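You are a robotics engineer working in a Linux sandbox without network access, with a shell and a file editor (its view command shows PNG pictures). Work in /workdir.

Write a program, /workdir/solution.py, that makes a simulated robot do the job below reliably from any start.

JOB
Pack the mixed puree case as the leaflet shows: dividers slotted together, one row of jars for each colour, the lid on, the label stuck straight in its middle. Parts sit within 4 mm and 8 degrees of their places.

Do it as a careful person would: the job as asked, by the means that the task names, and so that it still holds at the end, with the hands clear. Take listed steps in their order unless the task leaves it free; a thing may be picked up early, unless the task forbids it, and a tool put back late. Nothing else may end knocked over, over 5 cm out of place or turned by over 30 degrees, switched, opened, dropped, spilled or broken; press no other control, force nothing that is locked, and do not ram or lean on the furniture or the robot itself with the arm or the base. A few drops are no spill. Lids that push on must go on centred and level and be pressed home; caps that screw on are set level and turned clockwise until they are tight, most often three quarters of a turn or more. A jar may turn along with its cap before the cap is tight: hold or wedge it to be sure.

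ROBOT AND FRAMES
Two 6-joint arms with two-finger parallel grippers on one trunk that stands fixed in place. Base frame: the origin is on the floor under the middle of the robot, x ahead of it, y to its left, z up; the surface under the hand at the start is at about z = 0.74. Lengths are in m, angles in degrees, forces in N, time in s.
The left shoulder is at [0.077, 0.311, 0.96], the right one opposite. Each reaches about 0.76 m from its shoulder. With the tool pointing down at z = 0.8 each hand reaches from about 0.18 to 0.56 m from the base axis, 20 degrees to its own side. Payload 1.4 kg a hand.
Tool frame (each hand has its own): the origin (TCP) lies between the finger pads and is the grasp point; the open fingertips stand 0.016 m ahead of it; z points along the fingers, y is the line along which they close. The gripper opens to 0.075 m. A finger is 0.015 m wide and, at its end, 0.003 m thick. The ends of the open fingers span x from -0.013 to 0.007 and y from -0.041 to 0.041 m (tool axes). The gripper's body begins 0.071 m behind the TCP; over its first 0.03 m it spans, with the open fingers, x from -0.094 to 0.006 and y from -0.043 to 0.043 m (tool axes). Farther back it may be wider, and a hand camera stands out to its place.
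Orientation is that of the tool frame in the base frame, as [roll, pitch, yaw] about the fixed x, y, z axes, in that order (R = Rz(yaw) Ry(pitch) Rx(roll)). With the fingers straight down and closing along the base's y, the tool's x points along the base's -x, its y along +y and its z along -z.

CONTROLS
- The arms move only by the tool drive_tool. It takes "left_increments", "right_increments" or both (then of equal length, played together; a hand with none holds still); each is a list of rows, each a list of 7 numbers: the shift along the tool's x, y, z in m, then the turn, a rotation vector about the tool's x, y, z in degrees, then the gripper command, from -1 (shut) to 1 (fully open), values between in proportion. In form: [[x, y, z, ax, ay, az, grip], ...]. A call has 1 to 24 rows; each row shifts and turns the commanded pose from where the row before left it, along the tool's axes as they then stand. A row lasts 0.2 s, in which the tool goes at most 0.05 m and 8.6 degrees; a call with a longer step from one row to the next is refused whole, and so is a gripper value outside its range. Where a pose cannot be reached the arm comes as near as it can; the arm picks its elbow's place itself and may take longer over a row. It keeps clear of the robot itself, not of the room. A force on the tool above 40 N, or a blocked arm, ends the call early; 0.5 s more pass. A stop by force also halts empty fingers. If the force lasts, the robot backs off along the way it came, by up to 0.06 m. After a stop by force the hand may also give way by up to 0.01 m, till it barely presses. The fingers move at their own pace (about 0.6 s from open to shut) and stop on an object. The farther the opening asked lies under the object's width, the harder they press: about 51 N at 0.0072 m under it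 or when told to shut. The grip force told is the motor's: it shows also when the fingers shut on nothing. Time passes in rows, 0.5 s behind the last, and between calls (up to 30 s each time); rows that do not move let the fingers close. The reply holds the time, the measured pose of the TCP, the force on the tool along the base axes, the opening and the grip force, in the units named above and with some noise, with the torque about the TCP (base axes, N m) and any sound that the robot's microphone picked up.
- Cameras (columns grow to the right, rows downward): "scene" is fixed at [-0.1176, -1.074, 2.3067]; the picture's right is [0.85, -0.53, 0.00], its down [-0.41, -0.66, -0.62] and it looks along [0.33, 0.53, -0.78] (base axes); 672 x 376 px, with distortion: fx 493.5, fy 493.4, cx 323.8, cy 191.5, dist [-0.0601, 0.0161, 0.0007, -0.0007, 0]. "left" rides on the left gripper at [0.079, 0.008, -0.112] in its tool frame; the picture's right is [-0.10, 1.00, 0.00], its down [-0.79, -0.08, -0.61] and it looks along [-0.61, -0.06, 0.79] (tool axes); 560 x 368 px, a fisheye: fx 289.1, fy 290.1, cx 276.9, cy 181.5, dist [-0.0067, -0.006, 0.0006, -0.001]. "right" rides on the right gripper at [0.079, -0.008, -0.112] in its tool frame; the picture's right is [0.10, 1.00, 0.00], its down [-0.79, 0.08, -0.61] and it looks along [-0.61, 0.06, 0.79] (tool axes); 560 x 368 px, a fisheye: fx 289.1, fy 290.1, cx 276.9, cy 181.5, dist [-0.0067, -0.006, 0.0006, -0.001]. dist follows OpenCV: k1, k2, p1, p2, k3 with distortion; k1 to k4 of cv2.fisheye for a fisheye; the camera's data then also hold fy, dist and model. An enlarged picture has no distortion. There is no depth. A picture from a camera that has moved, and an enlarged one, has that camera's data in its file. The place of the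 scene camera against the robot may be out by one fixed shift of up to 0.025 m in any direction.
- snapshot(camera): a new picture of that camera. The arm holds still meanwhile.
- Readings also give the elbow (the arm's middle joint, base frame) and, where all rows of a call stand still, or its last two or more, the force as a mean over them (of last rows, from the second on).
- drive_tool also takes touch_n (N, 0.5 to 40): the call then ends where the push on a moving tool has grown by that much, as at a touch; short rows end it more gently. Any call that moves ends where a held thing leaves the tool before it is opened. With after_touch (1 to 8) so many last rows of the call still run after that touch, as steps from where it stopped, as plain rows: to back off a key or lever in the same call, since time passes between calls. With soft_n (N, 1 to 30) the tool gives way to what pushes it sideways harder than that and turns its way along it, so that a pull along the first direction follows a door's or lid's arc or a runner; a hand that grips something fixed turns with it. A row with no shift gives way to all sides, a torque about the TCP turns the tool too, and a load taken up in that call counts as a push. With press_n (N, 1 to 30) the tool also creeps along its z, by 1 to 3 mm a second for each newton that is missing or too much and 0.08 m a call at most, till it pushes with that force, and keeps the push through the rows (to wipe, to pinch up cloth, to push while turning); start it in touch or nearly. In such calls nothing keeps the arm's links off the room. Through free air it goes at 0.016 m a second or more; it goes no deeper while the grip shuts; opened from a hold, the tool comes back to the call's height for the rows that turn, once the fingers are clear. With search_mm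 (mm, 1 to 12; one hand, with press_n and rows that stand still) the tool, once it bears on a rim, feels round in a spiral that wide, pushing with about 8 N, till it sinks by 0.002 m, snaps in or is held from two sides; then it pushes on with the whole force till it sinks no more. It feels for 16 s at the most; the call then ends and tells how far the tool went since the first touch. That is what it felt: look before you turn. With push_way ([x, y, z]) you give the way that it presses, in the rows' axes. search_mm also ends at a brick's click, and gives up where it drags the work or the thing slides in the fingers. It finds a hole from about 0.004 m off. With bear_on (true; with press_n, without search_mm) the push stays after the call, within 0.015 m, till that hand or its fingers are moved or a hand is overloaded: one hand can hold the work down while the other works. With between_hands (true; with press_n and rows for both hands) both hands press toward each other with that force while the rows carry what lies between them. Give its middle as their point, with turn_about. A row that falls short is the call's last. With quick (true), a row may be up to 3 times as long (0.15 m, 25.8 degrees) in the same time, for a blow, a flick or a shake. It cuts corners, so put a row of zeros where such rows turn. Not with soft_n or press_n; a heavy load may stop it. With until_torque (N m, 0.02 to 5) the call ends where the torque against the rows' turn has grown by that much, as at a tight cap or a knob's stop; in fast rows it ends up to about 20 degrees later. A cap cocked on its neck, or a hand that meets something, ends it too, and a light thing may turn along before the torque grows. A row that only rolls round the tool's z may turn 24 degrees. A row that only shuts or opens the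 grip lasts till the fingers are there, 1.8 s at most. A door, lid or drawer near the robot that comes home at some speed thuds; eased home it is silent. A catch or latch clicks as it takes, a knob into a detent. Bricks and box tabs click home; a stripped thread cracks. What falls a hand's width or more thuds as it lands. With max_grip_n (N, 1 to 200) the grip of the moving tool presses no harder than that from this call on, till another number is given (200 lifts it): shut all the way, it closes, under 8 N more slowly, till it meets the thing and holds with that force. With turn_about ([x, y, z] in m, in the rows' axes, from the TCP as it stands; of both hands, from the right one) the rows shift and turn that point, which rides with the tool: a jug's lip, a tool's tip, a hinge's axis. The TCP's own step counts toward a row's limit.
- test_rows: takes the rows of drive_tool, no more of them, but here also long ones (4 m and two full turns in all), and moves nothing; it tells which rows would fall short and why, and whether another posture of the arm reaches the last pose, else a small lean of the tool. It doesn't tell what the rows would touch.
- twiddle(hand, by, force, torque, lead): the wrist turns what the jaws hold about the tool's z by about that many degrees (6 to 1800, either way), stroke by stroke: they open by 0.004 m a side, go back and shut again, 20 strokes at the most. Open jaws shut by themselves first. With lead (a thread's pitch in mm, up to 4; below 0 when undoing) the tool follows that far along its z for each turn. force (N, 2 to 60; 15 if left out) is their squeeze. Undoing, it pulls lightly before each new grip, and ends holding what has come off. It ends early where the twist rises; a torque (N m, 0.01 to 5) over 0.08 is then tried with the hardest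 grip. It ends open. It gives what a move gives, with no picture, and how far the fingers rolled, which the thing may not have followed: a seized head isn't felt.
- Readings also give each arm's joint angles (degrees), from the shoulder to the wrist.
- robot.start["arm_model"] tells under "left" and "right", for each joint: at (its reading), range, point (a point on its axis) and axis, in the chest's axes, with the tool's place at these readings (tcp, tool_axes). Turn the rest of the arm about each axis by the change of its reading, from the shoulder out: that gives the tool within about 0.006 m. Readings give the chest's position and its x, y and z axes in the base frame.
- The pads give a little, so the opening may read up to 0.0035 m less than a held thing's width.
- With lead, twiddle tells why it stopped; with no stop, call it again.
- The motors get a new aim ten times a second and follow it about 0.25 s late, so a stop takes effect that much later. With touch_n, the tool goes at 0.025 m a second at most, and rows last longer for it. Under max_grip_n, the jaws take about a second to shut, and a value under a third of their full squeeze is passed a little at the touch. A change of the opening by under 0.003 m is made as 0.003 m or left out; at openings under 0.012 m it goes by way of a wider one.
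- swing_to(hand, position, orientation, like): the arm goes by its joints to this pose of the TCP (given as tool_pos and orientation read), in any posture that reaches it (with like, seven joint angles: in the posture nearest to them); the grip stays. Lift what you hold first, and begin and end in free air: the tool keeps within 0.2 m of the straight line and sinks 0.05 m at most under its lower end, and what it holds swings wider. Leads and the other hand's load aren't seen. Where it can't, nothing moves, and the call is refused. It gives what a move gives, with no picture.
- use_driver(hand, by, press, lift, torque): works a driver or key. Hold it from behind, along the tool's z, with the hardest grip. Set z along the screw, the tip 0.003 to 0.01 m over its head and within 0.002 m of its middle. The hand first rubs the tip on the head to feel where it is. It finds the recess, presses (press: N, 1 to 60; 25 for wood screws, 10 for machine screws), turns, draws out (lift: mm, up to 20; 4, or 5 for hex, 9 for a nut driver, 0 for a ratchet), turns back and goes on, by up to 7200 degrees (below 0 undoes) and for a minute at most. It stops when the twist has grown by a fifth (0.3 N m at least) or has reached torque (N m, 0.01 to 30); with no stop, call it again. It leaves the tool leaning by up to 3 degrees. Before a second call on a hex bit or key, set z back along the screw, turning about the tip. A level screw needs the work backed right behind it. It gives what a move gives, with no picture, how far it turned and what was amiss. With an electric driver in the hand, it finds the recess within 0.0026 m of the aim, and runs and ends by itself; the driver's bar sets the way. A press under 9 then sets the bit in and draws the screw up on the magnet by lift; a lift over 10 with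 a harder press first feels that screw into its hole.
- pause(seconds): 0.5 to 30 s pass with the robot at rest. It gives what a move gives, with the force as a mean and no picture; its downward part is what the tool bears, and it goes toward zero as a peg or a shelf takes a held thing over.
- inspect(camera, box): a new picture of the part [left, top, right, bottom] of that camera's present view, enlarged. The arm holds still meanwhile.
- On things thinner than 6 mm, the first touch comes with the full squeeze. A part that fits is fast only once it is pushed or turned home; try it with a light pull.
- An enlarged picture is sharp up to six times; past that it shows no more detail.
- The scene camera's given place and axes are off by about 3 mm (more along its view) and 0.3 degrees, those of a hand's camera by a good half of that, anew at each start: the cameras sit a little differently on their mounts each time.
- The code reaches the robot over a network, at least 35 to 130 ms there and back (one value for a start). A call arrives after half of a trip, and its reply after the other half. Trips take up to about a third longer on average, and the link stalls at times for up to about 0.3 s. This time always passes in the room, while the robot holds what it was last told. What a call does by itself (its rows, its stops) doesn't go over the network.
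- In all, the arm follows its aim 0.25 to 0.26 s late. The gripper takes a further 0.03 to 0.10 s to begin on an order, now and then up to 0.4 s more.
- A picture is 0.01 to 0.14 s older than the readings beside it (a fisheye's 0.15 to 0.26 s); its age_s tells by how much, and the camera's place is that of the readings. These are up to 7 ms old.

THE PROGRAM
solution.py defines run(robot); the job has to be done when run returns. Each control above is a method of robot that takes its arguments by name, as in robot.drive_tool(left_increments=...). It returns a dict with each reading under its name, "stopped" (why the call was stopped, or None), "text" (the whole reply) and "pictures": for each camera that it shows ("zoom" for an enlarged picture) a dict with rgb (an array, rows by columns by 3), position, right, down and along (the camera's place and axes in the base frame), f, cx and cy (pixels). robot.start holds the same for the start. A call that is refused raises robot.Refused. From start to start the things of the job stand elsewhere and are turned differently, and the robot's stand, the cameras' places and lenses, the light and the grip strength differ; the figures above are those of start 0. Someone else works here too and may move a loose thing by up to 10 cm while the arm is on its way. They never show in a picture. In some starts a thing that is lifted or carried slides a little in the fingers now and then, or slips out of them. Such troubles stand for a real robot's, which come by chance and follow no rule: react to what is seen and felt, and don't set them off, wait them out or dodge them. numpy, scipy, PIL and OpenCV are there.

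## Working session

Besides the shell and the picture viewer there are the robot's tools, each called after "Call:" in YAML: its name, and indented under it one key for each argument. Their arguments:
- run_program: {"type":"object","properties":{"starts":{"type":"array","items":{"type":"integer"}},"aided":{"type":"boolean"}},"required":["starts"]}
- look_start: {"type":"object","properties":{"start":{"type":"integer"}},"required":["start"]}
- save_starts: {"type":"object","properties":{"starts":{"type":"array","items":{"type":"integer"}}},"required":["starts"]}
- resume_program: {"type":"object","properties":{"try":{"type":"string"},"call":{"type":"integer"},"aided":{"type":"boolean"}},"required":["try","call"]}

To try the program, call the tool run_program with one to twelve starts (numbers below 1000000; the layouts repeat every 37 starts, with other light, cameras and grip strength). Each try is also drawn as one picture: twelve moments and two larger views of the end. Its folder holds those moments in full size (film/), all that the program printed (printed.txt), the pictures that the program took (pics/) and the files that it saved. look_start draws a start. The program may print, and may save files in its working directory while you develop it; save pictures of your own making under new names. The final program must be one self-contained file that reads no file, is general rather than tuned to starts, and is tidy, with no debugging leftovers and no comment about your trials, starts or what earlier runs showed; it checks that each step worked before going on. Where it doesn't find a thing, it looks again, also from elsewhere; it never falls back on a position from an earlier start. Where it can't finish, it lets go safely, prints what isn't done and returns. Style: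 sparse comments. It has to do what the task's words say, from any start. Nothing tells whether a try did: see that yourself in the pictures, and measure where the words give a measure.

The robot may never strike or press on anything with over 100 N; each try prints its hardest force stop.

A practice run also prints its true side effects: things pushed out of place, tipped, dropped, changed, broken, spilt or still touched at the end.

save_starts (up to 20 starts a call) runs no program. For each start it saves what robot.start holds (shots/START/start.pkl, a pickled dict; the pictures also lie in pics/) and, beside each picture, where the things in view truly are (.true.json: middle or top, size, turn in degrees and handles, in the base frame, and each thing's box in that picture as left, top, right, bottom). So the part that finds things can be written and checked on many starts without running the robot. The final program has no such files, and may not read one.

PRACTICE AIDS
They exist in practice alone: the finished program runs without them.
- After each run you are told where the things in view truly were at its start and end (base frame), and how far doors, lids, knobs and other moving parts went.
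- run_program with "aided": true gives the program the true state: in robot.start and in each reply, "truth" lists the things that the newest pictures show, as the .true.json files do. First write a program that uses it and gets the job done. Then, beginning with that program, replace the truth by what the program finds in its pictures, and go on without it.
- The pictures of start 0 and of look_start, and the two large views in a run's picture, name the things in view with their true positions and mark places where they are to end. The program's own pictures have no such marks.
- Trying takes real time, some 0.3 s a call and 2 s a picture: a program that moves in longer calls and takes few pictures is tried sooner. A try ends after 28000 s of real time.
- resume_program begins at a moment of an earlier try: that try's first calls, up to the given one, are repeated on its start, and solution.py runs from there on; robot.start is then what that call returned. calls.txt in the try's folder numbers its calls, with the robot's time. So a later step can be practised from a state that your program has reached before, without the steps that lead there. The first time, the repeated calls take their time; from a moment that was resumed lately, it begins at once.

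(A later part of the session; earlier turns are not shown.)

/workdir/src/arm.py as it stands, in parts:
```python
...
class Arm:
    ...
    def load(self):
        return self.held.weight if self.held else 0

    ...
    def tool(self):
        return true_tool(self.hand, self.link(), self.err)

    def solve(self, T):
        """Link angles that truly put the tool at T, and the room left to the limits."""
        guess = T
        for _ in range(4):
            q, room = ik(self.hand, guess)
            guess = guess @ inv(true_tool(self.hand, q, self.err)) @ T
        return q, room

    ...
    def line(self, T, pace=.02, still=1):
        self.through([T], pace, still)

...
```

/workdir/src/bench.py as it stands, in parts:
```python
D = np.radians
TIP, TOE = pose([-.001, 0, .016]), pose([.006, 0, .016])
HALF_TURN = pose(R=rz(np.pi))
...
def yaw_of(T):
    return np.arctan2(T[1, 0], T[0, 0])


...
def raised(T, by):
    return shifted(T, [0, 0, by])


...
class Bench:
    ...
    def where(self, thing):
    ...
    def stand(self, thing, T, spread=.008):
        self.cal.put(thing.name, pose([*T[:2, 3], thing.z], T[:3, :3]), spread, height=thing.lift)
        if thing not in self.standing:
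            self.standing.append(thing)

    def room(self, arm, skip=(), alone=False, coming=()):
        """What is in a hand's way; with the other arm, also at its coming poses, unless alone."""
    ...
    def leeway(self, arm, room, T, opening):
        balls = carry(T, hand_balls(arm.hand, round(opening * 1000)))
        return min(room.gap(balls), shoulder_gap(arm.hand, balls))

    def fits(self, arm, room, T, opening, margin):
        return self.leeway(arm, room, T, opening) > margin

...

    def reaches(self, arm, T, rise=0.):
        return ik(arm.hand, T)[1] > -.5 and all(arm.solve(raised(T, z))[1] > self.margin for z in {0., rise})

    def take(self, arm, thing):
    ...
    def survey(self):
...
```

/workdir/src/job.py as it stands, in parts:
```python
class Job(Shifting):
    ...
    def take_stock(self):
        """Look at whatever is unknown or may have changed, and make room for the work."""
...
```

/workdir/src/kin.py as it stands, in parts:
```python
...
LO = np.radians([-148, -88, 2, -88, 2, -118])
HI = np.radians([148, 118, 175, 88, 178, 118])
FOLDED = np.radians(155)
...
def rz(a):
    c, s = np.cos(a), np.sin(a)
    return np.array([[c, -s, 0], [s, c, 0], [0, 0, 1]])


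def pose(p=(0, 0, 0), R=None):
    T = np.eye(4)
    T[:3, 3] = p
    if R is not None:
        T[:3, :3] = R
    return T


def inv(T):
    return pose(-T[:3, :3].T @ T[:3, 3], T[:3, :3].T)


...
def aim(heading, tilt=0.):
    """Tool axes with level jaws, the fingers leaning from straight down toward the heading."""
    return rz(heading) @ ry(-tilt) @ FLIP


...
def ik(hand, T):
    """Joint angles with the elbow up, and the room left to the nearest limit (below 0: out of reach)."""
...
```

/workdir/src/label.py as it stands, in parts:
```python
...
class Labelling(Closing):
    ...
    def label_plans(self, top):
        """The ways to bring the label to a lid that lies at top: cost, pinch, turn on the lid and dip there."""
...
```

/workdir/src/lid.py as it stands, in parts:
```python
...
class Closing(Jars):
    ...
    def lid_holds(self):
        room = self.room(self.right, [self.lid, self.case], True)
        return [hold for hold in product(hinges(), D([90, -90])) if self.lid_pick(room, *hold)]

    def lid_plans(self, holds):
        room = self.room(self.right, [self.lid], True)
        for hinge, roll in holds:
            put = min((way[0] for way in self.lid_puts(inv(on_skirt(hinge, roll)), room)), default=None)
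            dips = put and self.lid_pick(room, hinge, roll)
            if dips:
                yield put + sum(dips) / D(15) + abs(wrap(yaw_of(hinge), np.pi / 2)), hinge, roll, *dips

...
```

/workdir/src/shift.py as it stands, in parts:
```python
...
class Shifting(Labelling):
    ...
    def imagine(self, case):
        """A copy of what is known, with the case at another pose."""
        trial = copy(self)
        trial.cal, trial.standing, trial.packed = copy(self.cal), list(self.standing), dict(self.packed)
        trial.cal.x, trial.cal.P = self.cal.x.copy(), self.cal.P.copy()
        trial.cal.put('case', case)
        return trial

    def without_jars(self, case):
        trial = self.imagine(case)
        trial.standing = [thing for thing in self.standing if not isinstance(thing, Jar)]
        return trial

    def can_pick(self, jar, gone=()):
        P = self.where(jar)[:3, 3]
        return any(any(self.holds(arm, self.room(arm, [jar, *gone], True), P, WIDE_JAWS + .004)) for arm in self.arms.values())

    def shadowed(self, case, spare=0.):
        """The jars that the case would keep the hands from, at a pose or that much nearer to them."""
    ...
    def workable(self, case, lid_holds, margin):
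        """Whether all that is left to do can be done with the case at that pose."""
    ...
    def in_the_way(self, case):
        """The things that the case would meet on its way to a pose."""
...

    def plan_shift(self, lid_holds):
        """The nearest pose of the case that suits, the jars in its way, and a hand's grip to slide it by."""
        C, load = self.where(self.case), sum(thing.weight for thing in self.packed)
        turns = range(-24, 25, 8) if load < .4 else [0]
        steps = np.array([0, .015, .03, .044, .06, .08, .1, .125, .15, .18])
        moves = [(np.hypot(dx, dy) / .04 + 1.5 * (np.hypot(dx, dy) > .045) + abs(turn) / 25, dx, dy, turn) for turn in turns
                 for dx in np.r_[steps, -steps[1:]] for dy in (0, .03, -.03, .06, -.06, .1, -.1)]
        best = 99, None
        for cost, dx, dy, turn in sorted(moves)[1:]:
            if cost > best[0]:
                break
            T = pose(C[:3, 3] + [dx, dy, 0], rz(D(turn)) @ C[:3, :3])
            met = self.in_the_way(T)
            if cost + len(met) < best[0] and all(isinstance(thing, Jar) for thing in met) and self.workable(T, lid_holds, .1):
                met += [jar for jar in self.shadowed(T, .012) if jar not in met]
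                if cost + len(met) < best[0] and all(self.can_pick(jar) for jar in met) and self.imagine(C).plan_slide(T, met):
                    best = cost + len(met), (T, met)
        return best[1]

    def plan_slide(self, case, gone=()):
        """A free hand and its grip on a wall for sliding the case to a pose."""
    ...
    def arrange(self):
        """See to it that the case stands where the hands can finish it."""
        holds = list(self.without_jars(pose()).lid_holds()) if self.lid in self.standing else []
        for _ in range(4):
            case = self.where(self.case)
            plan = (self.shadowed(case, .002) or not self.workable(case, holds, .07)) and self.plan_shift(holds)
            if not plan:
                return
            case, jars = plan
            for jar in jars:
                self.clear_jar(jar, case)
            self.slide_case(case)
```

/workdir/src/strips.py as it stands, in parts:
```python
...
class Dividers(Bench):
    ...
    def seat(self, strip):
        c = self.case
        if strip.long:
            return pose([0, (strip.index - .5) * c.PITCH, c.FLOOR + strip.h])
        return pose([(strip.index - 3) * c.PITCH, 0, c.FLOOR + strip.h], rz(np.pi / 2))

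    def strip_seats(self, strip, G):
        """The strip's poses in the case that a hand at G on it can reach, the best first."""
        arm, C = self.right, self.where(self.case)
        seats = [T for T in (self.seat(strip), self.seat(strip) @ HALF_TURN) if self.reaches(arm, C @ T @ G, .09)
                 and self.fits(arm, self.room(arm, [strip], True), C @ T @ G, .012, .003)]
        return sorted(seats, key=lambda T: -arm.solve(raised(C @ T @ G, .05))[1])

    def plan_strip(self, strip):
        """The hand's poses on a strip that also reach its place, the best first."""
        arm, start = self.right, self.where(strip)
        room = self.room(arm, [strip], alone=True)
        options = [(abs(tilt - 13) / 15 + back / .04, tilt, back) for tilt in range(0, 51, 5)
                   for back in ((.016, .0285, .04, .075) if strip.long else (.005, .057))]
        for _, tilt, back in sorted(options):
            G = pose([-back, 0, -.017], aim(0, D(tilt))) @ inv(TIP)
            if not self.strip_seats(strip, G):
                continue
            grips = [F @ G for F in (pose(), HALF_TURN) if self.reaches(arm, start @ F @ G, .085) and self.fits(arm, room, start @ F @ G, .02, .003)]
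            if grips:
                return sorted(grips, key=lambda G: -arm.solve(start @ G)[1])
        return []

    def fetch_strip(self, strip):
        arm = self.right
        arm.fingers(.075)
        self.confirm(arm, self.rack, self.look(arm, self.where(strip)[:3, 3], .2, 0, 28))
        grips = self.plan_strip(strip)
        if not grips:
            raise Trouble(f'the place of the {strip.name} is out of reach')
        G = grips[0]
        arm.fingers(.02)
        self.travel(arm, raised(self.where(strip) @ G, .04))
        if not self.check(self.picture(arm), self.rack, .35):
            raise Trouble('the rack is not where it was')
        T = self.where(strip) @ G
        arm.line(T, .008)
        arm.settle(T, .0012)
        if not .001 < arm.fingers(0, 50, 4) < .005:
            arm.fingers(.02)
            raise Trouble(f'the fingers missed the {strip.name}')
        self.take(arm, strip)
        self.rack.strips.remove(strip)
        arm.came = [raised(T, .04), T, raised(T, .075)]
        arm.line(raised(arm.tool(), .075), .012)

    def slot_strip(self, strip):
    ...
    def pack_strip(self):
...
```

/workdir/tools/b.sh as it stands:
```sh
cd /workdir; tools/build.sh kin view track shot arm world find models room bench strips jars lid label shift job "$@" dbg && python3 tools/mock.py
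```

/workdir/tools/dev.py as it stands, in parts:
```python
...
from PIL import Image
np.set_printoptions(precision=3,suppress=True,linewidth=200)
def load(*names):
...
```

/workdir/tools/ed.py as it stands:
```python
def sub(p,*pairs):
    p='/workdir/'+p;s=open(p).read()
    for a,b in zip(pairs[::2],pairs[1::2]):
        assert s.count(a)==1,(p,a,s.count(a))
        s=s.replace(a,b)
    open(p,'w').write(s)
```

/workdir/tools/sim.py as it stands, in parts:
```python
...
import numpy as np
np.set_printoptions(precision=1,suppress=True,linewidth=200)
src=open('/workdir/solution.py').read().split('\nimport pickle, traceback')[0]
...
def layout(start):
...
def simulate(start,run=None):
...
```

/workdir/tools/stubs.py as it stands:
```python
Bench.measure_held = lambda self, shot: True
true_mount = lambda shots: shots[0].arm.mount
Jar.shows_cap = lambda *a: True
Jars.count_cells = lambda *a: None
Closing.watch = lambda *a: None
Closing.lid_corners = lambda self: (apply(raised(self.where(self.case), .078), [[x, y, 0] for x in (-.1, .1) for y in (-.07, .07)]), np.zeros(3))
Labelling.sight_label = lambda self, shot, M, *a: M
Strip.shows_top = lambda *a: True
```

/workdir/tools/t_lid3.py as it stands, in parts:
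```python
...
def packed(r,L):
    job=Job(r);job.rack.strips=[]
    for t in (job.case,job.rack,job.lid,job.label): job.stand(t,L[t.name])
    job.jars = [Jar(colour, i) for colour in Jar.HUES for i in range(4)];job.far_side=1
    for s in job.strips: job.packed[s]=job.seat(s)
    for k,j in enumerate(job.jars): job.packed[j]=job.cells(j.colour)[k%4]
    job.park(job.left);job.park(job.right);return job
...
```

```bash
cd /workdir/tools; cat > t_w4.py <<'EOF'
from sim import *
import sim,collections
def run(robot,L):
    job=Job(robot);job.survey();arm=job.right
    holds=job.without_jars(pose()).lid_holds()
    print({k:(np.round(v[:2,3]*1e3),round(np.degrees(yaw_of(v)))) for k,v in L.items()},len(holds))
    C=job.where(job.case)
    for turn in (0,-16,16):
      for dy in (0,.03,-.03,.06):
        out=[]
        for dx in -np.array([.03,.044,.06,.08,.1]):
            case=pose(C[:3,3]+[dx,dy,0],rz(D(turn))@C[:3,:3]);t=job.without_jars(case);o=''
            met=job.in_the_way(case)
            o+=''.join(m.name[0] for m in met)+':'
            t.margin=.1
            o+='s' if all(t.plan_strip(s) for s in job.strips) else '-'
            t.margin=.1;a=any(t.lid_plans(holds))
            if not a: t.margin=.07;b=any(t.lid_plans(holds))
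            o+='L' if a else 'l' if b else '-'
            t.margin=.1;o+='B' if any(t.label_plans(raised(case,.078))) else '-'
            if a:
                o+='W' if job.workable(case,holds,.1) else '-'
                sh=job.shadowed(case,.012);o+=str(len(sh))
                o+='P' if job.imagine(C).plan_slide(case,met+sh) else '-'
            out.append('%-10s'%o)
        print(turn,dy,*out,flush=True)
for s in sys.argv[1:]: simulate(int(s),run)
EOF
export OMP_NUM_THREADS=1; timeout 500 python3 t_w4.py 15 | cut -c1-900
```

```text
{'case': (array([ 547., -121.]), -93), 'rack': (array([ 478., -427.]), -99), 'lid': (array([ 703., -487.]), 94), 'label': (array([750., 257.]), -99), 'purple jar 1': (array([508., 420.]), 0), 'purple jar 2': (array([390., -81.]), 0), 'purple jar 3': (array([695., -21.]), 0), 'purple jar 4': (array([474., 239.]), 0), 'green jar 1': (array([615., 290.]), 0), 'green jar 2': (array([493.,  90.]), 0), 'green jar 3': (array([406., 394.]), 0), 'green jar 4': (array([676.,  85.]), 0), 'orange jar 1': (array([ 401., -197.]), 0), 'orange jar 2': (array([399., 116.]), 0), 'orange jar 3': (array([395., 269.]), 0), 'orange jar 4': (array([586., 118.]), 0)} 37
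0 0 o:-LB-0P   po:-LB-0P  po:-lB     po:-lB     po:-lB    
0 0.03 po:-LB-0P  po:-LB-0P  po:-lB     po:-lB     po:-lB    
0 -0.03 o:-LB-0P   po:-lB     po:--B     po:--B     po:--B    
0 0.06 pgo:-LB-0P pgo:-LB-0P pgo:-LB-0P pgo:-LB-1P pgo:-LB-0P
-16 0 o:-LB-0P   po:-LB-0P  po:-LB-0P  po:-LB-0P  po:-LB-0P 
-16 0.03 po:-LB-0P  po:-LB-0P  po:-LB-0P  po:-LB-0P  po:-LB-0P 
-16 -0.03 o:-LB-0P   o:-LB-0P   po:-LB-0P  po:-LB-0P  po:-LB-0P 
-16 0.06 pgo:-LB-0P pgo:-LB-0P pgo:-LB-0P pgo:-LB-0P pgoo:-lB  
16 0 p:-LB-0P   po:-LB-0P  po:-lB     po:--B     po:--B    
16 0.03 p:-lB      po:--B     po:--B     po:--B     po:--B    
16 -0.03 po:--B     po:-LB-0P  po:-LB-0P  po:-LB-1P  po:-LB-0P 
16 0.06 g:-LB-0P   pg:-LB-0P  pgo:-lB    pgo:--B    pgo:--B   
15 [ 547. -121.] -93 ok | calls 25 pics 18 detours 0 drops [] cleared 0 48s
```

```bash
cd /workdir/tools; cat > t_w5.py <<'EOF'
from sim import *
import sim,collections
def run(robot,L):
    job=Job(robot);job.survey();arm=job.right
    C=job.where(job.case)
    for dx in (0,-.03,-.06,-.1):
        case=pose(C[:3,3]+[dx,0,0],C[:3,:3]);t=job.without_jars(case);t.margin=.1
        for s in job.strips:
            ok=t.plan_strip(s)
            print(dx,s.name,bool(ok),end=' | ')
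            if not ok and dx==-.06:
                start=t.where(s);room=t.room(arm,[s],alone=True)
                print()
                for tilt in range(0,51,10):
                    o=[]
                    for back in ((.016, .0285, .04, .075) if s.long else (.005, .057)):
                        G = pose([-back, 0, -.017], aim(0, D(tilt))) @ inv(TIP)
                        o.append((len(t.strip_seats(s,G)),[(int(t.reaches(arm,start@F@G,.085)),round(t.leeway(arm,room,start@F@G,.02)*1e3,1)) for F in (pose(),HALF_TURN)]))
                    print(tilt,o)
            t.packed[s]=t.seat(s)
        print()
for s in sys.argv[1:]: simulate(int(s),run)
EOF
export OMP_NUM_THREADS=1; timeout 500 python3 t_w5.py 15 | cut -c1-400; cat ../src/kin.py
```

```text
0 long strip 1 True | 0 long strip 2 False | 0 short strip 1 True | 0 short strip 2 True | 0 short strip 3 False | 
-0.03 long strip 1 True | -0.03 long strip 2 True | -0.03 short strip 1 True | -0.03 short strip 2 True | -0.03 short strip 3 False | 
-0.06 long strip 1 True | -0.06 long strip 2 True | -0.06 short strip 1 True | -0.06 short strip 2 True | -0.06 short strip 3 False | 
0 [(1, [(0, np.float64(15.0)), (0, np.float64(15.0))]), (1, [(0, np.float64(15.0)), (0, np.float64(15.0))])]
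10 [(1, [(0, np.float64(13.8)), (0, np.float64(13.8))]), (1, [(0, np.float64(15.0)), (0, np.float64(15.0))])]
20 [(1, [(0, np.float64(12.6)), (0, np.float64(12.6))]), (1, [(0, np.float64(13.8)), (0, np.float64(13.8))])]
30 [(1, [(0, np.float64(11.5)), (0, np.float64(11.5))]), (0, [(0, np.float64(12.6)), (0, np.float64(12.6))])]
40 [(0, [(0, np.float64(10.5)), (0, np.float64(10.5))]), (0, [(0, np.float64(-7.4)), (0, np.float64(11.4))])]
50 [(0, [(0, np.float64(0.5)), (0, np.float64(9.6))]), (0, [(0, np.float64(-19.9)), (0, np.float64(10.3))])]

-0.1 long strip 1 True | -0.1 long strip 2 True | -0.1 short strip 1 True | -0.1 short strip 2 True | -0.1 short strip 3 False | 
15 [ 547. -121.] -93 ok | calls 25 pics 18 detours 0 drops [] cleared 0 1s
import re
from copy import copy
from functools import lru_cache
from itertools import product

import numpy as np
import cv2
from scipy.optimize import linear_sum_assignment
from scipy.spatial import ConvexHull
from scipy.spatial.distance import cdist
from scipy.spatial.transform import Rotation as Rot

SIDE = {'left': 1, 'right': -1}
LO = np.radians([-148, -88, 2, -88, 2, -118])
HI = np.radians([148, 118, 175, 88, 178, 118])
FOLDED = np.radians(155)
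FLIP = np.diag([-1., 1, -1])


def rx(a):
    c, s = np.cos(a), np.sin(a)
    return np.array([[1, 0, 0], [0, c, -s], [0, s, c]])


def ry(a):
    c, s = np.cos(a), np.sin(a)
    return np.array([[c, 0, s], [0, 1, 0], [-s, 0, c]])


def rz(a):
    c, s = np.cos(a), np.sin(a)
    return np.array([[c, -s, 0], [s, c, 0], [0, 0, 1]])


def pose(p=(0, 0, 0), R=None):
    T = np.eye(4)
    T[:3, 3] = p
    if R is not None:
        T[:3, :3] = R
    return T


def inv(T):
    return pose(-T[:3, :3].T @ T[:3, 3], T[:3, :3].T)


def apply(T, P):
    return np.asarray(P, float) @ T[:3, :3].T + T[:3, 3]


def rotvec(R):
    return Rot.from_matrix(R).as_rotvec()


def rotmat(v):
    return cv2.Rodrigues(np.asarray(v, float))[0]


def wrap(a, period=2 * np.pi):
    return (a + period / 2) % period - period / 2


def aim(heading, tilt=0.):
    """Tool axes with level jaws, the fingers leaning from straight down toward the heading."""
    return rz(heading) @ ry(-tilt) @ FLIP


def pinch(heading, dip, roll):
    """Tool axes with one finger above the other, pointing along the heading and down by the dip."""
    return aim(heading, np.pi / 2 - dip) @ rz(roll)


def chain(hand, q):
    """Joint origins, joint axes and the tool's pose."""
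    R0 = rz(q[0])
    base = np.array([.06, .3 * SIDE[hand], .96])
    shoulder = base + R0 @ [.02, 0, 0]
    elbow = shoulder + R0 @ ry(q[1]) @ [0, 0, .264]
    wrist = elbow + R0 @ ry(q[1] + q[2] - np.pi / 2) @ [.245, 0, .06]
    R4 = R0 @ ry(q[1] + q[2] + q[3] - np.pi)
    cross = wrist + R4 @ [0, 0, -.074]
    R5 = R4 @ rx(q[4] - np.pi / 2)
    R = R5 @ rz(q[5]) @ FLIP
    origins = np.array([base, shoulder, elbow, wrist, cross, cross])
    axes = np.array([R0[:, 2], R0[:, 1], R0[:, 1], R0[:, 1], R4[:, 0], R5[:, 2]])
    return origins, axes, pose(cross + R @ [.044, 0, .1663], R)


def fk(hand, q):
    return chain(hand, q)[2]


def ik(hand, T):
    """Joint angles with the elbow up, and the room left to the nearest limit (below 0: out of reach)."""
    w = apply(T, [-.044, 0, -.1663]) - [.06, .3 * SIDE[hand], .96]
    yaw = np.arctan2(w[1], w[0])
    M = rz(-yaw) @ T[:3, :3] @ FLIP
    pitch = np.arctan2(M[0, 2], M[2, 2])
    swing = -np.arcsin(np.clip(M[1, 2], -1, 1))
    roll = np.arctan2(M[1, 0], M[1, 1])
    r = np.hypot(w[0], w[1]) - .02 + .074 * np.sin(pitch)
    h = w[2] + .074 * np.cos(pitch)
    a, b, d = .264, np.hypot(.245, .06), np.hypot(r, h)
    bend = np.arccos(np.clip((d * d - a * a - b * b) / (2 * a * b), -1, 1))
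    q1 = np.arctan2(r, h) - np.arctan2(b * np.sin(bend), a + b * np.cos(bend))
    q2 = bend + np.arctan2(.06, .245)
    q = np.array([yaw, q1, q2, pitch + np.pi - q1 - q2, swing + np.pi / 2, roll])
    room = min((q - LO).min(), (HI - q).min(), FOLDED - q2, (bend - .35) / 2 + 10 * min(a + b - d, 0))
    return q, room
```

```bash
cd /workdir/tools; cat > t_w5.py <<'EOF'
from sim import *
import sim,collections
def run(robot,L):
    job=Job(robot)
    job.stand(job.rack,L['rack']);job.stand(job.case,L['case']);arm=job.right
    print('rack',L['rack'][:2,3]*1e3,round(np.degrees(yaw_of(L['rack']))),end=' ')
    for s in job.strips:
        start=job.where(s);o=[]
        for tilt in (0,10,20,30):
            G = pose([-.016 if s.long else -.005, 0, -.017], aim(0, D(tilt))) @ inv(TIP)
            o.append(max(min(arm.solve(raised(start@F@G,z))[1] for z in (0,.085)) for F in (pose(),HALF_TURN)))
        print(np.round(np.array(o)*100).astype(int),end=' ')
for s in range(20): simulate(int(s),run)
EOF
export OMP_NUM_THREADS=1; timeout 500 python3 t_w5.py | cut -c1-120; sed -n 1,110p ../src/models.py
```

```text
rack [ 394.3 -313. ] -94 [41 41 38 24] [55 50 39 26] [57 54 43 32] [53 52 44 33] [47 46 44 35] 0 [488. -68.] 91 ok | cal
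rack [ 312.  -398.2] -89 [22 13  7  4] [32 25 19 16] [46 38 32 28] [58 50 45 41] [56 62 58 55] 1 [505. -60.] 1 ok | call
rack [ 406.5 -352.7] -102 [49 47 42 29] [59 54 43 31] [54 54 47 36] [50 50 47 37] [44 43 42 38] 2 [470. -25.] 86 ok | ca
rack [ 392.7 -350.1] -97 [42 42 39 25] [56 51 40 27] [57 54 44 33] [52 52 44 34] [47 46 44 35] 3 [557. -71.] -2 ok | cal
rack [ 407.7 -321.5] -98 [48 46 44 31] [59 55 44 32] [54 55 48 37] [50 50 48 38] [44 44 43 39] 4 [414. -53.] 96 ok | cal
rack [ 405.4 -316.5] -89 [47 45 43 29] [59 54 43 31] [55 55 47 36] [51 51 47 37] [45 45 43 38] 5 [498. -74.] 91 ok | cal
rack [ 381.1 -341.9] -87 [39 35 33 34] [52 48 46 44] [57 60 59 48] [53 56 57 48] [48 51 52 48] 6 [443. -78.] 96 ok | cal
rack [ 313.5 -341.5] -79 [15  8  3  1] [26 19 15 13] [39 33 28 25] [51 45 40 38] [58 58 53 51] 7 [349. -61.] 3 ok | call
rack [ 355. -300.] -97 [26 26 23 26] [38 36 36 34] [53 50 49 40] [57 59 52 41] [53 55 52 41] 8 [393. -30.] 162 ok | call
rack [ 358.4 -347.3] -80 [33 26 21 18] [45 38 33 31] [59 52 47 44] [56 61 61 58] [52 57 60 61] 9 [446. -75.] 180 ok | ca
rack [ 372. -504.] -88 [56 58 46 35] [53 63 57 47] [47 55 61 62] [41 48 55 61] [32 40 47 53] 10 [ 467. -206.] -86 ok | c
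rack [ 390. -412.] -94 [52 46 42 40] [58 59 55 53] [53 58 62 59] [49 53 55 57] [42 45 47 49] 11 [ 537. -153.] -96 ok | c
rack [ 353.2 -390.3] -91 [34 28 24 22] [46 40 36 34] [58 54 50 47] [55 60 63 59] [51 56 59 58] 12 [456. -92.] 85 ok | ca
rack [ 454. -464.] -86 [49 56 62 64] [43 49 54 59] [32 39 45 50] [21 29 36 41] [15 16 24 31] 13 [ 584. -188.] -97 ok | c
rack [ 299. -309.] -100 [5 4 9 5] [16 15 14 16] [29 27 25 27] [41 39 38 38] [54 51 51 39] 14 [401. -51.] -88 ok | calls 
rack [ 478. -427.] -99 [50 53 53 46] [43 45 46 46] [36 35 36 37] [24 22 24 25] [7 4 7 9] 15 [ 547. -121.] -93 ok | calls
rack [ 399.2 -393.4] -92 [53 47 44 42] [58 61 57 54] [53 58 61 57] [48 52 54 56] [41 44 46 47] 16 [ 499. -131.] 94 ok | 
rack [ 409. -405.] -90 [59 53 48 45] [56 62 61 59] [51 57 59 62] [45 49 52 54] [36 40 43 45] 17 [ 452. -128.] -92 ok | c
rack [ 403.6 -356.2] -91 [49 46 45 40] [59 59 53 41] [54 56 56 46] [49 52 52 46] [45 44 45 45] 18 [447. -50.] 176 ok | c
rack [ 346. -375.] -95 [27 25 22 24] [39 36 35 36] [54 50 48 45] [57 59 56 46] [53 55 56 46] 19 [ 505. -121.] 177 ok | c


def block(x0, x1, y0, y1, z0, z1):
    return np.array([[x0 + x1, y0 + y1, z0 + z1], [x1 - x0, y1 - y0, z1 - z0]]) / 2


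def mix(shot, weights):
    return shot.rgb @ np.float32(weights)


class Thing:
    """A thing's edges for the cameras and its solids for the hands, in its own frame."""
    z, strong, noise, enough, weight = TABLE, .25, 1., 30, 0.
    lift, likely, near, share, slack = 0., .3, 1., .7, 1.

    def maps(self, shot):
        return [shot.blue]


class Case(Thing):
    name, pattern, level, yaws = 'case', CASE_PATTERN, .815, range(0, 180, 5)
    A, B, H, FLOOR, PITCH = .1125, .084, .075, .004, .057
    OUTER, likely = (.1205, .088), .22
    solids = [block(-.1205, .1205, -.088, .088, 0, FLOOR), block(-.1205, .1205, B, .088, 0, H),
              block(-.1205, .1205, -.088, -B, 0, H), block(A, .1205, -.088, .088, 0, H), block(-.1205, -A, -.088, .088, 0, H)]

    def edges(self, eye):
        a, b, h = self.A, self.B, self.H
        E = [edge([-a + .004, s * b, h], [a - .004, s * b, h], [0, s, 0]) for s in (1, -1)]
        E += [edge([s * a, y0, h], [s * a, y1, h], [s, 0, 0]) for s in (1, -1)
              for y0, y1 in ((-b + .003, -.035), (-.021, .021), (.035, b - .003))]
        return np.concatenate(E)


class Strip(Thing):
    """The origin is the middle of the top edge."""
    enough, weight, width = 12, .01, .0023

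    def __init__(self, index):
        self.index, self.long = index, index < 2
        self.name = f'{"long" if self.long else "short"} strip {index + 1 - 2 * (not self.long)}'
        self.a, self.h = (.115, .048) if self.long else (.0825, .05)
        self.in_rack = pose([0, RACK[index][0], .008 + self.h])
        self.solids = [block(-self.a, self.a, -.0015, .0015, -self.h, 0)]

    def top(self):
        cuts = [-.111, -.064, -.05, -.007, .007, .05, .064, .111] if self.long else [-.079, .079]
        return np.concatenate([edge([x0, 0, 0], [x1, 0, 0], [0, 1, 0], 0, .003) for x0, x1 in zip(cuts[::2], cuts[1::2])])

    def held(self, first, shot, T):
        """The strip's pose in the hand: flat between the pads, its side measured on its top edge."""
        across = np.array([0, np.sign(T[1, 1]), 0])
        along = T[:3, 0] * [1, 0, 1] / np.hypot(T[0, 0], T[2, 0])
        T = inv(shot.mount) @ pose(T[:3, 3] * [1, 0, 1], np.c_[along, across, np.cross(along, across)])
        fit = track(shot, T, self.top(), [shot.blue], shot.free, np.diag([.3, 1, .3, 1, 1, 5]) ** 2 * 1e-6)
        LOG('held', self.name, fit)
        return shot.mount @ fit['T'] if fit and fit['share'] > .6 else None

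    def shows_top(self, shot, T, spread):
        """Whether the picture has the top edge where pose T has it, within about a spread of heights."""
        cov = np.diag([.001, .0007, spread, .002, spread / self.a, .005]) ** 2
        fit = track(shot, inv(shot.camera()) @ T, self.top(), [shot.blue], shot.free, cov)
        LOG('top', self.name, fit)
        return bool(fit) and fit['share'] > .5 and fit['count'] >= 10 and fit['odd'] < 3.2

    def ends(self, eye, depth):
        E = []
        for s in (1, -1):
            y = np.sign(eye[1]) * (.0015 if s * eye[0] < self.a else -.0015)
            E.append(edge([s * self.a, y, -.004], [s * self.a, y, -depth], [-s, 0, 0], 1, step=.003))
        return np.concatenate(E)

    def edges(self, eye):
        return np.r_[self.top(), self.ends(eye, .03)]

    def maps(self, shot):
        return [shot.blue, 1.5 * mix(shot, [1, 0, -1])]


def moved(E, T):
    return np.c_[apply(T, E[:, :3]), E[:, 3:6] @ T[:3, :3].T, E[:, 6:9] @ T[:3, :3].T, E[:, 9:]]


class Rack(Thing):
    name, level, yaws = 'rack', .797, range(-140, -40, 3)
    solids = [block(-.078, .078, -.078, .078, 0, .008), block(-.058, .058, -.073, .073, 0, .026)]
    GROUND, enough, share, maps = (.125, .09), 15, .86, Strip.maps

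    def __init__(self, strips):
        self.strips = list(strips)

    @property
    def pattern(self):
        lines = [RACK[strip.index] for strip in self.strips]
        return [('line', 2, [(-a, a, y - .002, y + .002) for y, a in lines]),
                ('line', -1, [(-.08, .08, y + .008, y + .022) for y, _ in RACK[:4]]),
                ('brown', .5, [(-.075, .075, lines[0][0] - .01, lines[-1][0] + .01)]),
                ('line', -.7, [(x, x + .024, y - .003, y + .003) for y, a in lines for x in (a + .006, -a - .03)])]

    def edges(self, eye):
        return np.concatenate([moved(s.edges(apply(inv(s.in_rack), eye)), s.in_rack) for s in self.strips])


class Jar(Thing):
    PROFILE = [(.068, 0), (.068, .021), (.0665, .022), (.055, .022), (.046, .0255), (.004, .0255), (0, .022), (0, 0)]
    ROUND = np.array([rz(t)[:, 0] for t in np.linspace(0, 2 * np.pi, 48, endpoint=False)])
    HUES = {'purple': (.6, -1), 'green': (-1, .4), 'orange': (1, .1)}
    strong, noise, slack, enough, weight, width = .15, 1.5, 1.5, 16, .17, .044
    solids = [block(-.02, .02, -.02, .02, 0, .068)]
```

```bash
cd /workdir; cat src/xp.py; grep -n "FOLDED" src/*.py
```

```text
def run(robot):
    job = Bench(robot)
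    rng = np.random.default_rng(1)
    data = []
    def rows_for(arm, poses):
        out, at = [], arm.cmd
        for T in poses:
            d = difference(at, T); at = T
            out.append([*map(float, d[:3]), *map(float, np.degrees(d[3:])), 0.])
        return out
    for arm in job.arms.values(): arm.sync()
    job.park(job.left)
    arm = job.right
    for k in range(260):
        if k < 160:
            q = D([rng.uniform(-20, 10), rng.uniform(25, 45), rng.uniform(100, 140), rng.uniform(-87, -40), 60, rng.choice([-1, 1]) * rng.uniform(55, 115)])
            s = rng.choice([-1, 1])
            Q = [np.r_[q[:4], D(90 + s * a), q[5]] for a in np.r_[20, np.linspace(44, 87, 22)]]
        else:
            q = D([0, rng.uniform(40, 55), rng.uniform(130, 145), rng.uniform(-85, -60), rng.uniform(25, 60), rng.choice([-1, 1]) * rng.uniform(75, 100)])
            Q = [np.r_[D(a), q[1:]] for a in np.r_[20, np.linspace(35, 77, 22)]]
        r = robot.test_rows(right_increments=rows_for(arm, [fk('right', q) for q in Q]))
        data.append(dict(Q=Q, text=r['text'], kind=k < 160))
    pickle.dump(data, open('data.pkl', 'wb'))
src/bench.py:195:                yield np.clip(best + bow, np.minimum(LO + .05, best), np.maximum(np.minimum(HI - .05, FOLDED), best))
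src/kin.py:16:FOLDED = np.radians(155)
src/kin.py:108:    room = min((q - LO).min(), (HI - q).min(), FOLDED - q2, (bend - .35) / 2 + 10 * min(a + b - d, 0))
```

```bash
cd /workdir/tools; cat > t_w5.py <<'EOF'
from sim import *
import sim,collections
def lim(hand,T):
    q,room=ik(hand,T);bend=q[2]-np.arctan2(.06,.245)
    c=np.r_[q-LO,HI-q,FOLDED-q[2],(bend-.35)/2];k=c.argmin()
    return ['l1','l2','l3','l4','l5','l6','h1','h2','h3','h4','h5','h6','fo','fa'][k]
def run(robot,L):
    job=Job(robot);arm=job.right
    for yaw in (-104,-90,-76):
      for y in (-.29,-.4,-.52):
        out=[]
        for x in (.26,.275,.29,.305,.47,.485,.5,.515):
            R=pose([x,y,.74],rz(D(yaw)));worst=9,
            for s in (job.strips[0],job.strips[4]):
                best=-9,
                for tilt,back,F in product(range(0,41,10),((.016, .0285, .04, .075) if s.long else (.005, .057)),(pose(),HALF_TURN)):
                    G = pose([-back, 0, -.017], aim(0, D(tilt))) @ inv(TIP)
                    best=max(best,min((ik('right',raised(R@s.in_rack@F@G,z))[1],lim('right',raised(R@s.in_rack@F@G,z))+str(int(z>0))) for z in (0,.085)))
                worst=min(worst,best)
            out.append('%4d %s'%(worst[0]*100,worst[1]))
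        print(yaw,y,*out)
simulate(0,run)
EOF
export OMP_NUM_THREADS=1; timeout 500 python3 t_w5.py | cut -c1-120
```

```text
-104 -0.29   -4 fo0    0 h60    4 fo0    9 fo0   30 fa1   24 fa1   17 fa1    8 fa1
-104 -0.4    2 h60    7 h60   12 h60   17 fo0   14 fa1    4 fa1  -18 fa1  -32 fa1
-104 -0.52   37 fo0   40 fo0   44 fo0   48 fo0   -2 fa1  -25 fa1  -40 fa1  -54 fa1
-90 -0.29   -1 fo0    2 l60    6 fo0   12 fo0   21 fa1   12 fa1    1 fa1  -22 fa1
-90 -0.4    5 fo0    9 fo0   14 fo0   19 fo0   24 fa1   16 fa1    6 fa1  -11 fa1
-90 -0.52   44 fo0   47 fo0   51 fo0   55 fo0   25 fa1   17 fa1    8 fa1   -6 fa1
-76 -0.29   -4 l60    0 fo0    5 h60    9 fo0   27 fa1   21 fa1   13 fa1    3 fa1
-76 -0.4   11 fo0   15 fo0   20 fo0   25 fo0   39 fa1   34 fa1   28 fa1   21 fa1
-76 -0.52   51 fo0   55 fo0   58 fo0   58 h41   44 fa1   39 fa1   33 fa1   27 fa1
0 [488. -68.] 91 ok | calls 0 pics 0 detours 0 drops [] cleared 0 1s
```

```bash
cd /workdir/tools; cat > e1.py <<'EOF'
from ed import sub
sub('src/bench.py', '''    def reaches(self, arm, T, rise=0.):
        return ik(arm.hand, T)[1] > -.5 and all(arm.solve(raised(T, z))[1] > self.margin for z in {0., rise})
''', '''    def reaches(self, arm, T, rise=0., margin=None):
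        return ik(arm.hand, T)[1] > -.5 and all(arm.solve(raised(T, z))[1] > (margin or self.margin) for z in {0., rise})
''')
sub('src/strips.py', '''        for _, tilt, back in sorted(options):
''', '''        for (rise, margin), (_, tilt, back) in product(((.085, .06), (.045, .01)), sorted(options)):
''', '''            grips = [F @ G for F in (pose(), HALF_TURN) if self.reaches(arm, start @ F @ G, .085) and self.fits(arm, room, start @ F @ G, .02, .003)]
''', '''            grips = [F @ G for F in (pose(), HALF_TURN)
                     if self.reaches(arm, start @ F @ G, rise, margin) and self.fits(arm, room, start @ F @ G, .02, .003)]
''', '''        arm.came = [raised(T, .04), T, raised(T, .075)]
        arm.line(raised(arm.tool(), .075), .012)
''', '''        rise = .075 if self.reaches(arm, T, .08, .01) else .04
        arm.came = [raised(T, .04), T, raised(T, rise)]
        arm.line(raised(arm.tool(), rise), .012)
''')
sub('src/shift.py', '''    def plan_shift(self, lid_holds):''', '''    def plan_shift(self, lid_holds, margin):''',
'self.workable(T, lid_holds, .1):', 'self.workable(T, lid_holds, margin):',
'''            plan = (self.shadowed(case, .002) or not self.workable(case, holds, .07)) and self.plan_shift(holds)
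            if not plan:
                return
''', '''            if self.workable(case, holds, .07) and not self.shadowed(case, .002):
                return
            plan = self.plan_shift(holds, .1) or self.plan_shift(holds, .075)
            if not plan:
                return
''')
EOF
python3 e1.py; cd ..; tools/b.sh x3; export OMP_NUM_THREADS=1 OPENBLAS_NUM_THREADS=1; (timeout 550 python3 tools/sim.py 15 13 > /tmp/s1.txt 2>&1 & timeout 550 python3 tools/sim.py 14 16 11 > /tmp/s2.txt 2>&1; wait); cat /tmp/s1.txt /tmp/s2.txt | cut -c1-300
```

```text
ok
15 [ 547. -121.] -93 ok | calls 729 pics 139 detours 0 drops [0, 9, 9, 6, 0, 0, 0, 0, 0, 0, 9, 9] slide right [ 0. 30.] 0 cleared 0 49s
Not done: long strip 2, short strip 1, short strip 2, short strip 3, purple jar 1, purple jar 2, purple jar 3, purple jar 4, green jar 1, green jar 2, green jar 3, green jar 4, orange jar 1, orange jar 2, orange jar 3, orange jar 4, lid, label. Gave up because the place of the long strip 2 is out of
13 [ 584. -188.] -97 ok | calls 253 pics 142 detours 0 drops [] the place of the long strip 2 is out of reach the place of the long strip 2 is out of reach the place of the long strip 2 is out of reach the place of the long strip 2 is out of reach the place of the long strip 2 is out of reach the pl
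Not done: long strip 1, long strip 2, short strip 1, short strip 2, short strip 3, purple jar 1, purple jar 2, purple jar 3, purple jar 4, green jar 1, green jar 2, green jar 3, green jar 4, orange jar 1, orange jar 2, orange jar 3, orange jar 4, lid, label. Gave up because there is nowhere to put t
14 [401. -51.] -88 ok | calls 169 pics 126 detours 0 drops [] there is nowhere to put the orange jar 1 there is nowhere to put the orange jar 1 there is nowhere to put the orange jar 1 there is nowhere to put the orange jar 1 there is nowhere to put the orange jar 1 there is nowhere to put the orang
16 [ 499. -131.] 94 ok | calls 757 pics 157 detours 0 drops [0, 0, 0, 9, 0, 0, 0, 0, 0, 0, 15, 9] there is no way to bring the green jar 4 to its cell slide right [15.  0.] 0 slide right [ 0. 30.] 0 cleared 0 60s
11 [ 537. -153.] -96 ok | calls 704 pics 135 detours 0 drops [0, 0, 0, 15, 0, 0, 0, 0, 0, 0, 9, 12] cleared 0 39s
```

```bash
cd /workdir/tools; export OMP_NUM_THREADS=1; sed -i 's/for turn in (0,-16,16):/for turn in (0,16):/; s/-np.array(\[.03,.044,.06,.08,.1\])/-np.array([.06,.08,.1,.125,.15])/' t_w4.py; sed -i "s/+'P' if job.imagine(C).plan_slide(case,met+sh) else '-'/&/" t_w4.py; (timeout 500 python3 t_w4.py 13 | cut -c1-900 > /tmp/s1.txt &  timeout 300 python3 sim.py -v 14 2>&1 | grep -vE "^ +(text|state|job)" | head -20 | cut -c1-300; wait); cat /tmp/s1.txt; python3 - <<'EOF'
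from sim import *
L=layout(14);print({k:(np.round(v[:2,3]*1e3),round(np.degrees(yaw_of(v)))) for k,v in L.items()})
import json
for s in (13,14):
    t=json.load(open(f'/workdir/shots/{s}/pics/000_scene.true.json'));t=t if isinstance(t,list) else t['things']
    print([(k['name'],np.round(np.array(k['centre'][:2])*1e3)) for k in t[6:]])
EOF
```

```text
   note trouble there is nowhere to put the orange jar 1
   note trouble there is nowhere to put the orange jar 1
   note trouble there is nowhere to put the orange jar 1
   note trouble there is nowhere to put the orange jar 1
   note trouble there is nowhere to put the orange jar 1
   note trouble there is nowhere to put the orange jar 1
   note trouble there is nowhere to put the orange jar 1
Not done: long strip 1, long strip 2, short strip 1, short strip 2, short strip 3, purple jar 1, purple jar 2, purple jar 3, purple jar 4, green jar 1, green jar 2, green jar 3, green jar 4, orange jar 1, orange jar 2, orange jar 3, orange jar 4, lid, label. Gave up because there is nowhere to put t
14 [401. -51.] -88 ok | calls 169 pics 126 detours 0 drops [] there is nowhere to put the orange jar 1 there is nowhere to put the orange jar 1 there is nowhere to put the orange jar 1 there is nowhere to put the orange jar 1 there is nowhere to put the orange jar 1 there is nowhere to put the orang
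{'case': (array([ 584., -188.]), -97), 'rack': (array([ 454., -464.]), -86), 'lid': (array([ 679., -524.]), 97), 'label': (array([791., 241.]), -95), 'purple jar 1': (array([428., 363.]), 0), 'purple jar 2': (array([511.,  99.]), 0), 'purple jar 3': (array([429., 235.]), 0), 'purple jar 4': (array([639., 189.]), 0), 'green jar 1': (array([404., -30.]), 0), 'green jar 2': (array([416., 150.]), 0), 'green jar 3': (array([650., 307.]), 0), 'green jar 4': (array([746., 341.]), 0), 'orange jar 1': (array([594.,  75.]), 0), 'orange jar 2': (array([727., -11.]), 0), 'orange jar 3': (array([ 409., -258.]), 0), 'orange jar 4': (array([541., 273.]), 0)} 40
0 0 o:slB      go:s-B     go:s-B     go:s-B     go:s-B    
0 0.03 o:sLBW0P   go:sLBW0P  go:slB     go:slB     go:slB    
0 -0.03 ro:s-B     ro:s-B     ro:s-B     ro:s-B     ro:s-B    
0 0.06 o:sLBW0P   go:slB     go:slB     go:slB     go:slB    
16 0 o:--B      o:s-B      o:sLBW0P   o:sLBW0P   o:sLBW0P  
16 0.03 g:-LB-0P   go:sLBW0P  go:sLBW0P  go:s-B     go:s-B    
16 -0.03 ro:--B     ro:s-B     ro:s-B     ro:sLBW0P  ro:sLBW0P 
16 0.06 g:--B      go:s-B     go:s-B     go:s-B     go:s-B    
13 [ 584. -188.] -97 ok | calls 26 pics 18 detours 0 drops [] cleared 0 37s
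{'case': (array([401., -51.]), -88), 'rack': (array([ 299., -309.]), -100), 'lid': (array([ 524., -369.]), 97), 'label': (array([563., 366.]), -83), 'purple jar 1': (array([248., -21.]), 0), 'purple jar 2': (array([287., 530.]), 0), 'purple jar 3': (array([487., 491.]), 0), 'purple jar 4': (array([432., 235.]), 0), 'green jar 1': (array([342., 314.]), 0), 'green jar 2': (array([436., 133.]), 0), 'green jar 3': (array([605., 104.]), 0), 'green jar 4': (array([272., 166.]), 0), 'orange jar 1': (array([542., -42.]), 0), 'orange jar 2': (array([393., 506.]), 0), 'orange jar 3': (array([447., 347.]), 0), 'orange jar 4': (array([337., 394.]), 0)}
[('puree jar', array([541., 273.])), ('puree jar', array([428., 363.])), ('puree jar', array([511.,  99.])), ('puree jar', array([ 409., -258.])), ('puree jar', array([429., 235.])), ('puree jar', array([639., 189.])), ('puree jar', array([416., 150.])), ('puree jar', array([404., -30.])), ('puree jar', array([746., 341.])), ('puree jar', array([594.,  75.]))]
[('puree jar', array([432., 235.])), ('puree jar', array([337., 394.])), ('puree jar', array([287., 530.])), ('puree jar', array([248., -21.])), ('puree jar', array([393., 506.])), ('puree jar', array([605., 104.])), ('puree jar', array([342., 314.])), ('puree jar', array([272., 166.])), ('puree jar', array([447., 347.])), ('puree jar', array([487., 491.]))]
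```

```bash
cd /workdir/tools; export OMP_NUM_THREADS=1; cat > t_w5.py <<'EOF'
from sim import *
import sim,collections
def run(robot,L):
    job=Job(robot);job.survey();arm=job.right
    holds=job.without_jars(pose()).lid_holds()
    C=job.where(job.case)
    print([(j.name,job.can_pick(j)) for j in job.jars])
    T=pose(C[:3,3]+[-.06,.03,0],C[:3,:3])
    print([m.name for m in job.in_the_way(T)],job.workable(T,holds,.1),job.workable(C,holds,.07),[m.name for m in job.shadowed(T,.012)])
    t=time.time();p=job.plan_shift(holds,.1);print(p and (p[0],[m.name for m in p[1]]),time.time()-t)
simulate(13,run)
EOF
timeout 500 python3 t_w5.py | cut -c1-600
```

```text
[('purple jar 1', True), ('purple jar 2', True), ('purple jar 3', True), ('purple jar 4', True), ('green jar 1', True), ('green jar 2', True), ('green jar 3', True), ('green jar 4', True), ('orange jar 1', True), ('orange jar 2', False), ('orange jar 3', True), ('orange jar 4', True)]
['orange jar 3'] True False []
(array([[-0.3,  1. ,  0. ,  0.6],
       [-1. , -0.3,  0. , -0.2],
       [ 0. ,  0. ,  1. ,  0.7],
       [ 0. ,  0. ,  0. ,  1. ]]), []) 1.6477806568145752
13 [ 584. -188.] -97 ok | calls 26 pics 18 detours 0 drops [] cleared 0 5s
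```

```bash
cd /workdir/tools; export OMP_NUM_THREADS=1; sed -i 's/precision=1,/precision=3,/' sim.py; timeout 500 python3 sim.py -v 13 2>&1 | grep -A12 -E "^ +(note|clear)" | grep -vE "^ +(text|state|job|sink)" | head -40 | cut -c1-200; sed -i 's/precision=3,/precision=1,/' sim.py
```

```text
   note slide right [[-0.122  0.993  0.     0.584]
 [-0.993 -0.122  0.    -0.188]
 [ 0.     0.     1.     0.74 ]
 [ 0.     0.     0.     1.   ]] [[-0.259  0.966  0.     0.584]
 [-0.966 -0.259  0.    -0.188]
 [ 0.     0.     1.     0.74 ]
 [ 0.     0.     0.     1.   ]] [[-0.    -1.     0.     0.116]
 [-0.766  0.     0.643 -0.04 ]
 [-0.643  0.    -0.766  0.074]
 [ 0.     0.     0.     1.   ]]
--
   note trouble the place of the long strip 2 is out of reach
--
   note trouble the place of the long strip 2 is out of reach
--
   note trouble the place of the long strip 2 is out of reach
--
   note trouble the place of the long strip 2 is out of reach
--
   note trouble the place of the long strip 2 is out of reach
--
   note trouble the place of the long strip 2 is out of reach
--
   note trouble the place of the long strip 2 is out of reach
Not done: long strip 2, short strip 1, short strip 2, short strip 3, purple jar 1, purple jar 2, purple jar 3, purple jar 4, green jar 1, green jar 2, green jar 3, green jar 4, orange jar 1, orange ja
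13 [ 584. -188.] -97 ok | calls 253 pics 142 detours 0 drops [] the place of the long strip 2 is out of reach the place of the long strip 2 is out of reach the place of the long strip 2 is out of reac
```

```bash
cd /workdir/tools; export OMP_NUM_THREADS=1; cat > t_w5.py <<'EOF'
from sim import *
import sim,collections
def run(robot,L):
    job=Job(robot);job.take_stock();arm=job.right
    holds=job.without_jars(pose()).lid_holds()
    job.pack_strip()
    C=job.where(job.case);print(C[:2,3]*1e3,np.degrees(yaw_of(C)),job.workable(C,holds,.07))
    s=job.strips[1]
    for t in (job,job.without_jars(C)):
        start=t.where(s);room=t.room(arm,[s],alone=True)
        for tilt in range(0,51,5):
            o=[]
            for back in ((.016, .0285, .04, .075) if s.long else (.005, .057)):
                G = pose([-back, 0, -.017], aim(0, D(tilt))) @ inv(TIP)
                if t.strip_seats(s,G): o.append((back,[(int(t.reaches(arm,start@F@G,.085)),float(round(t.leeway(arm,room,start@F@G,.02)*1e3,1))) for F in (pose(),HALF_TURN)]))
            if o: print(tilt,o)
        print()
simulate(13,run)
EOF
timeout 500 python3 t_w5.py | cut -c1-300
```

```text
[ 584. -188.] -104.99958717878516 True
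45 [(0.0285, [(1, -14.9), (0, 6.2)])]
50 [(0.016, [(1, -14.8), (0, 4.6)]), (0.0285, [(1, -26.6), (0, 4.6)])]

45 [(0.0285, [(1, 6.2), (0, 6.2)])]
50 [(0.016, [(1, 4.6), (0, 4.6)]), (0.0285, [(1, 4.6), (0, 4.6)])]

13 [ 584. -188.] -97 ok | calls 76 pics 27 detours 0 drops [] slide right [0. 0.] -8 cleared 0 8s
```

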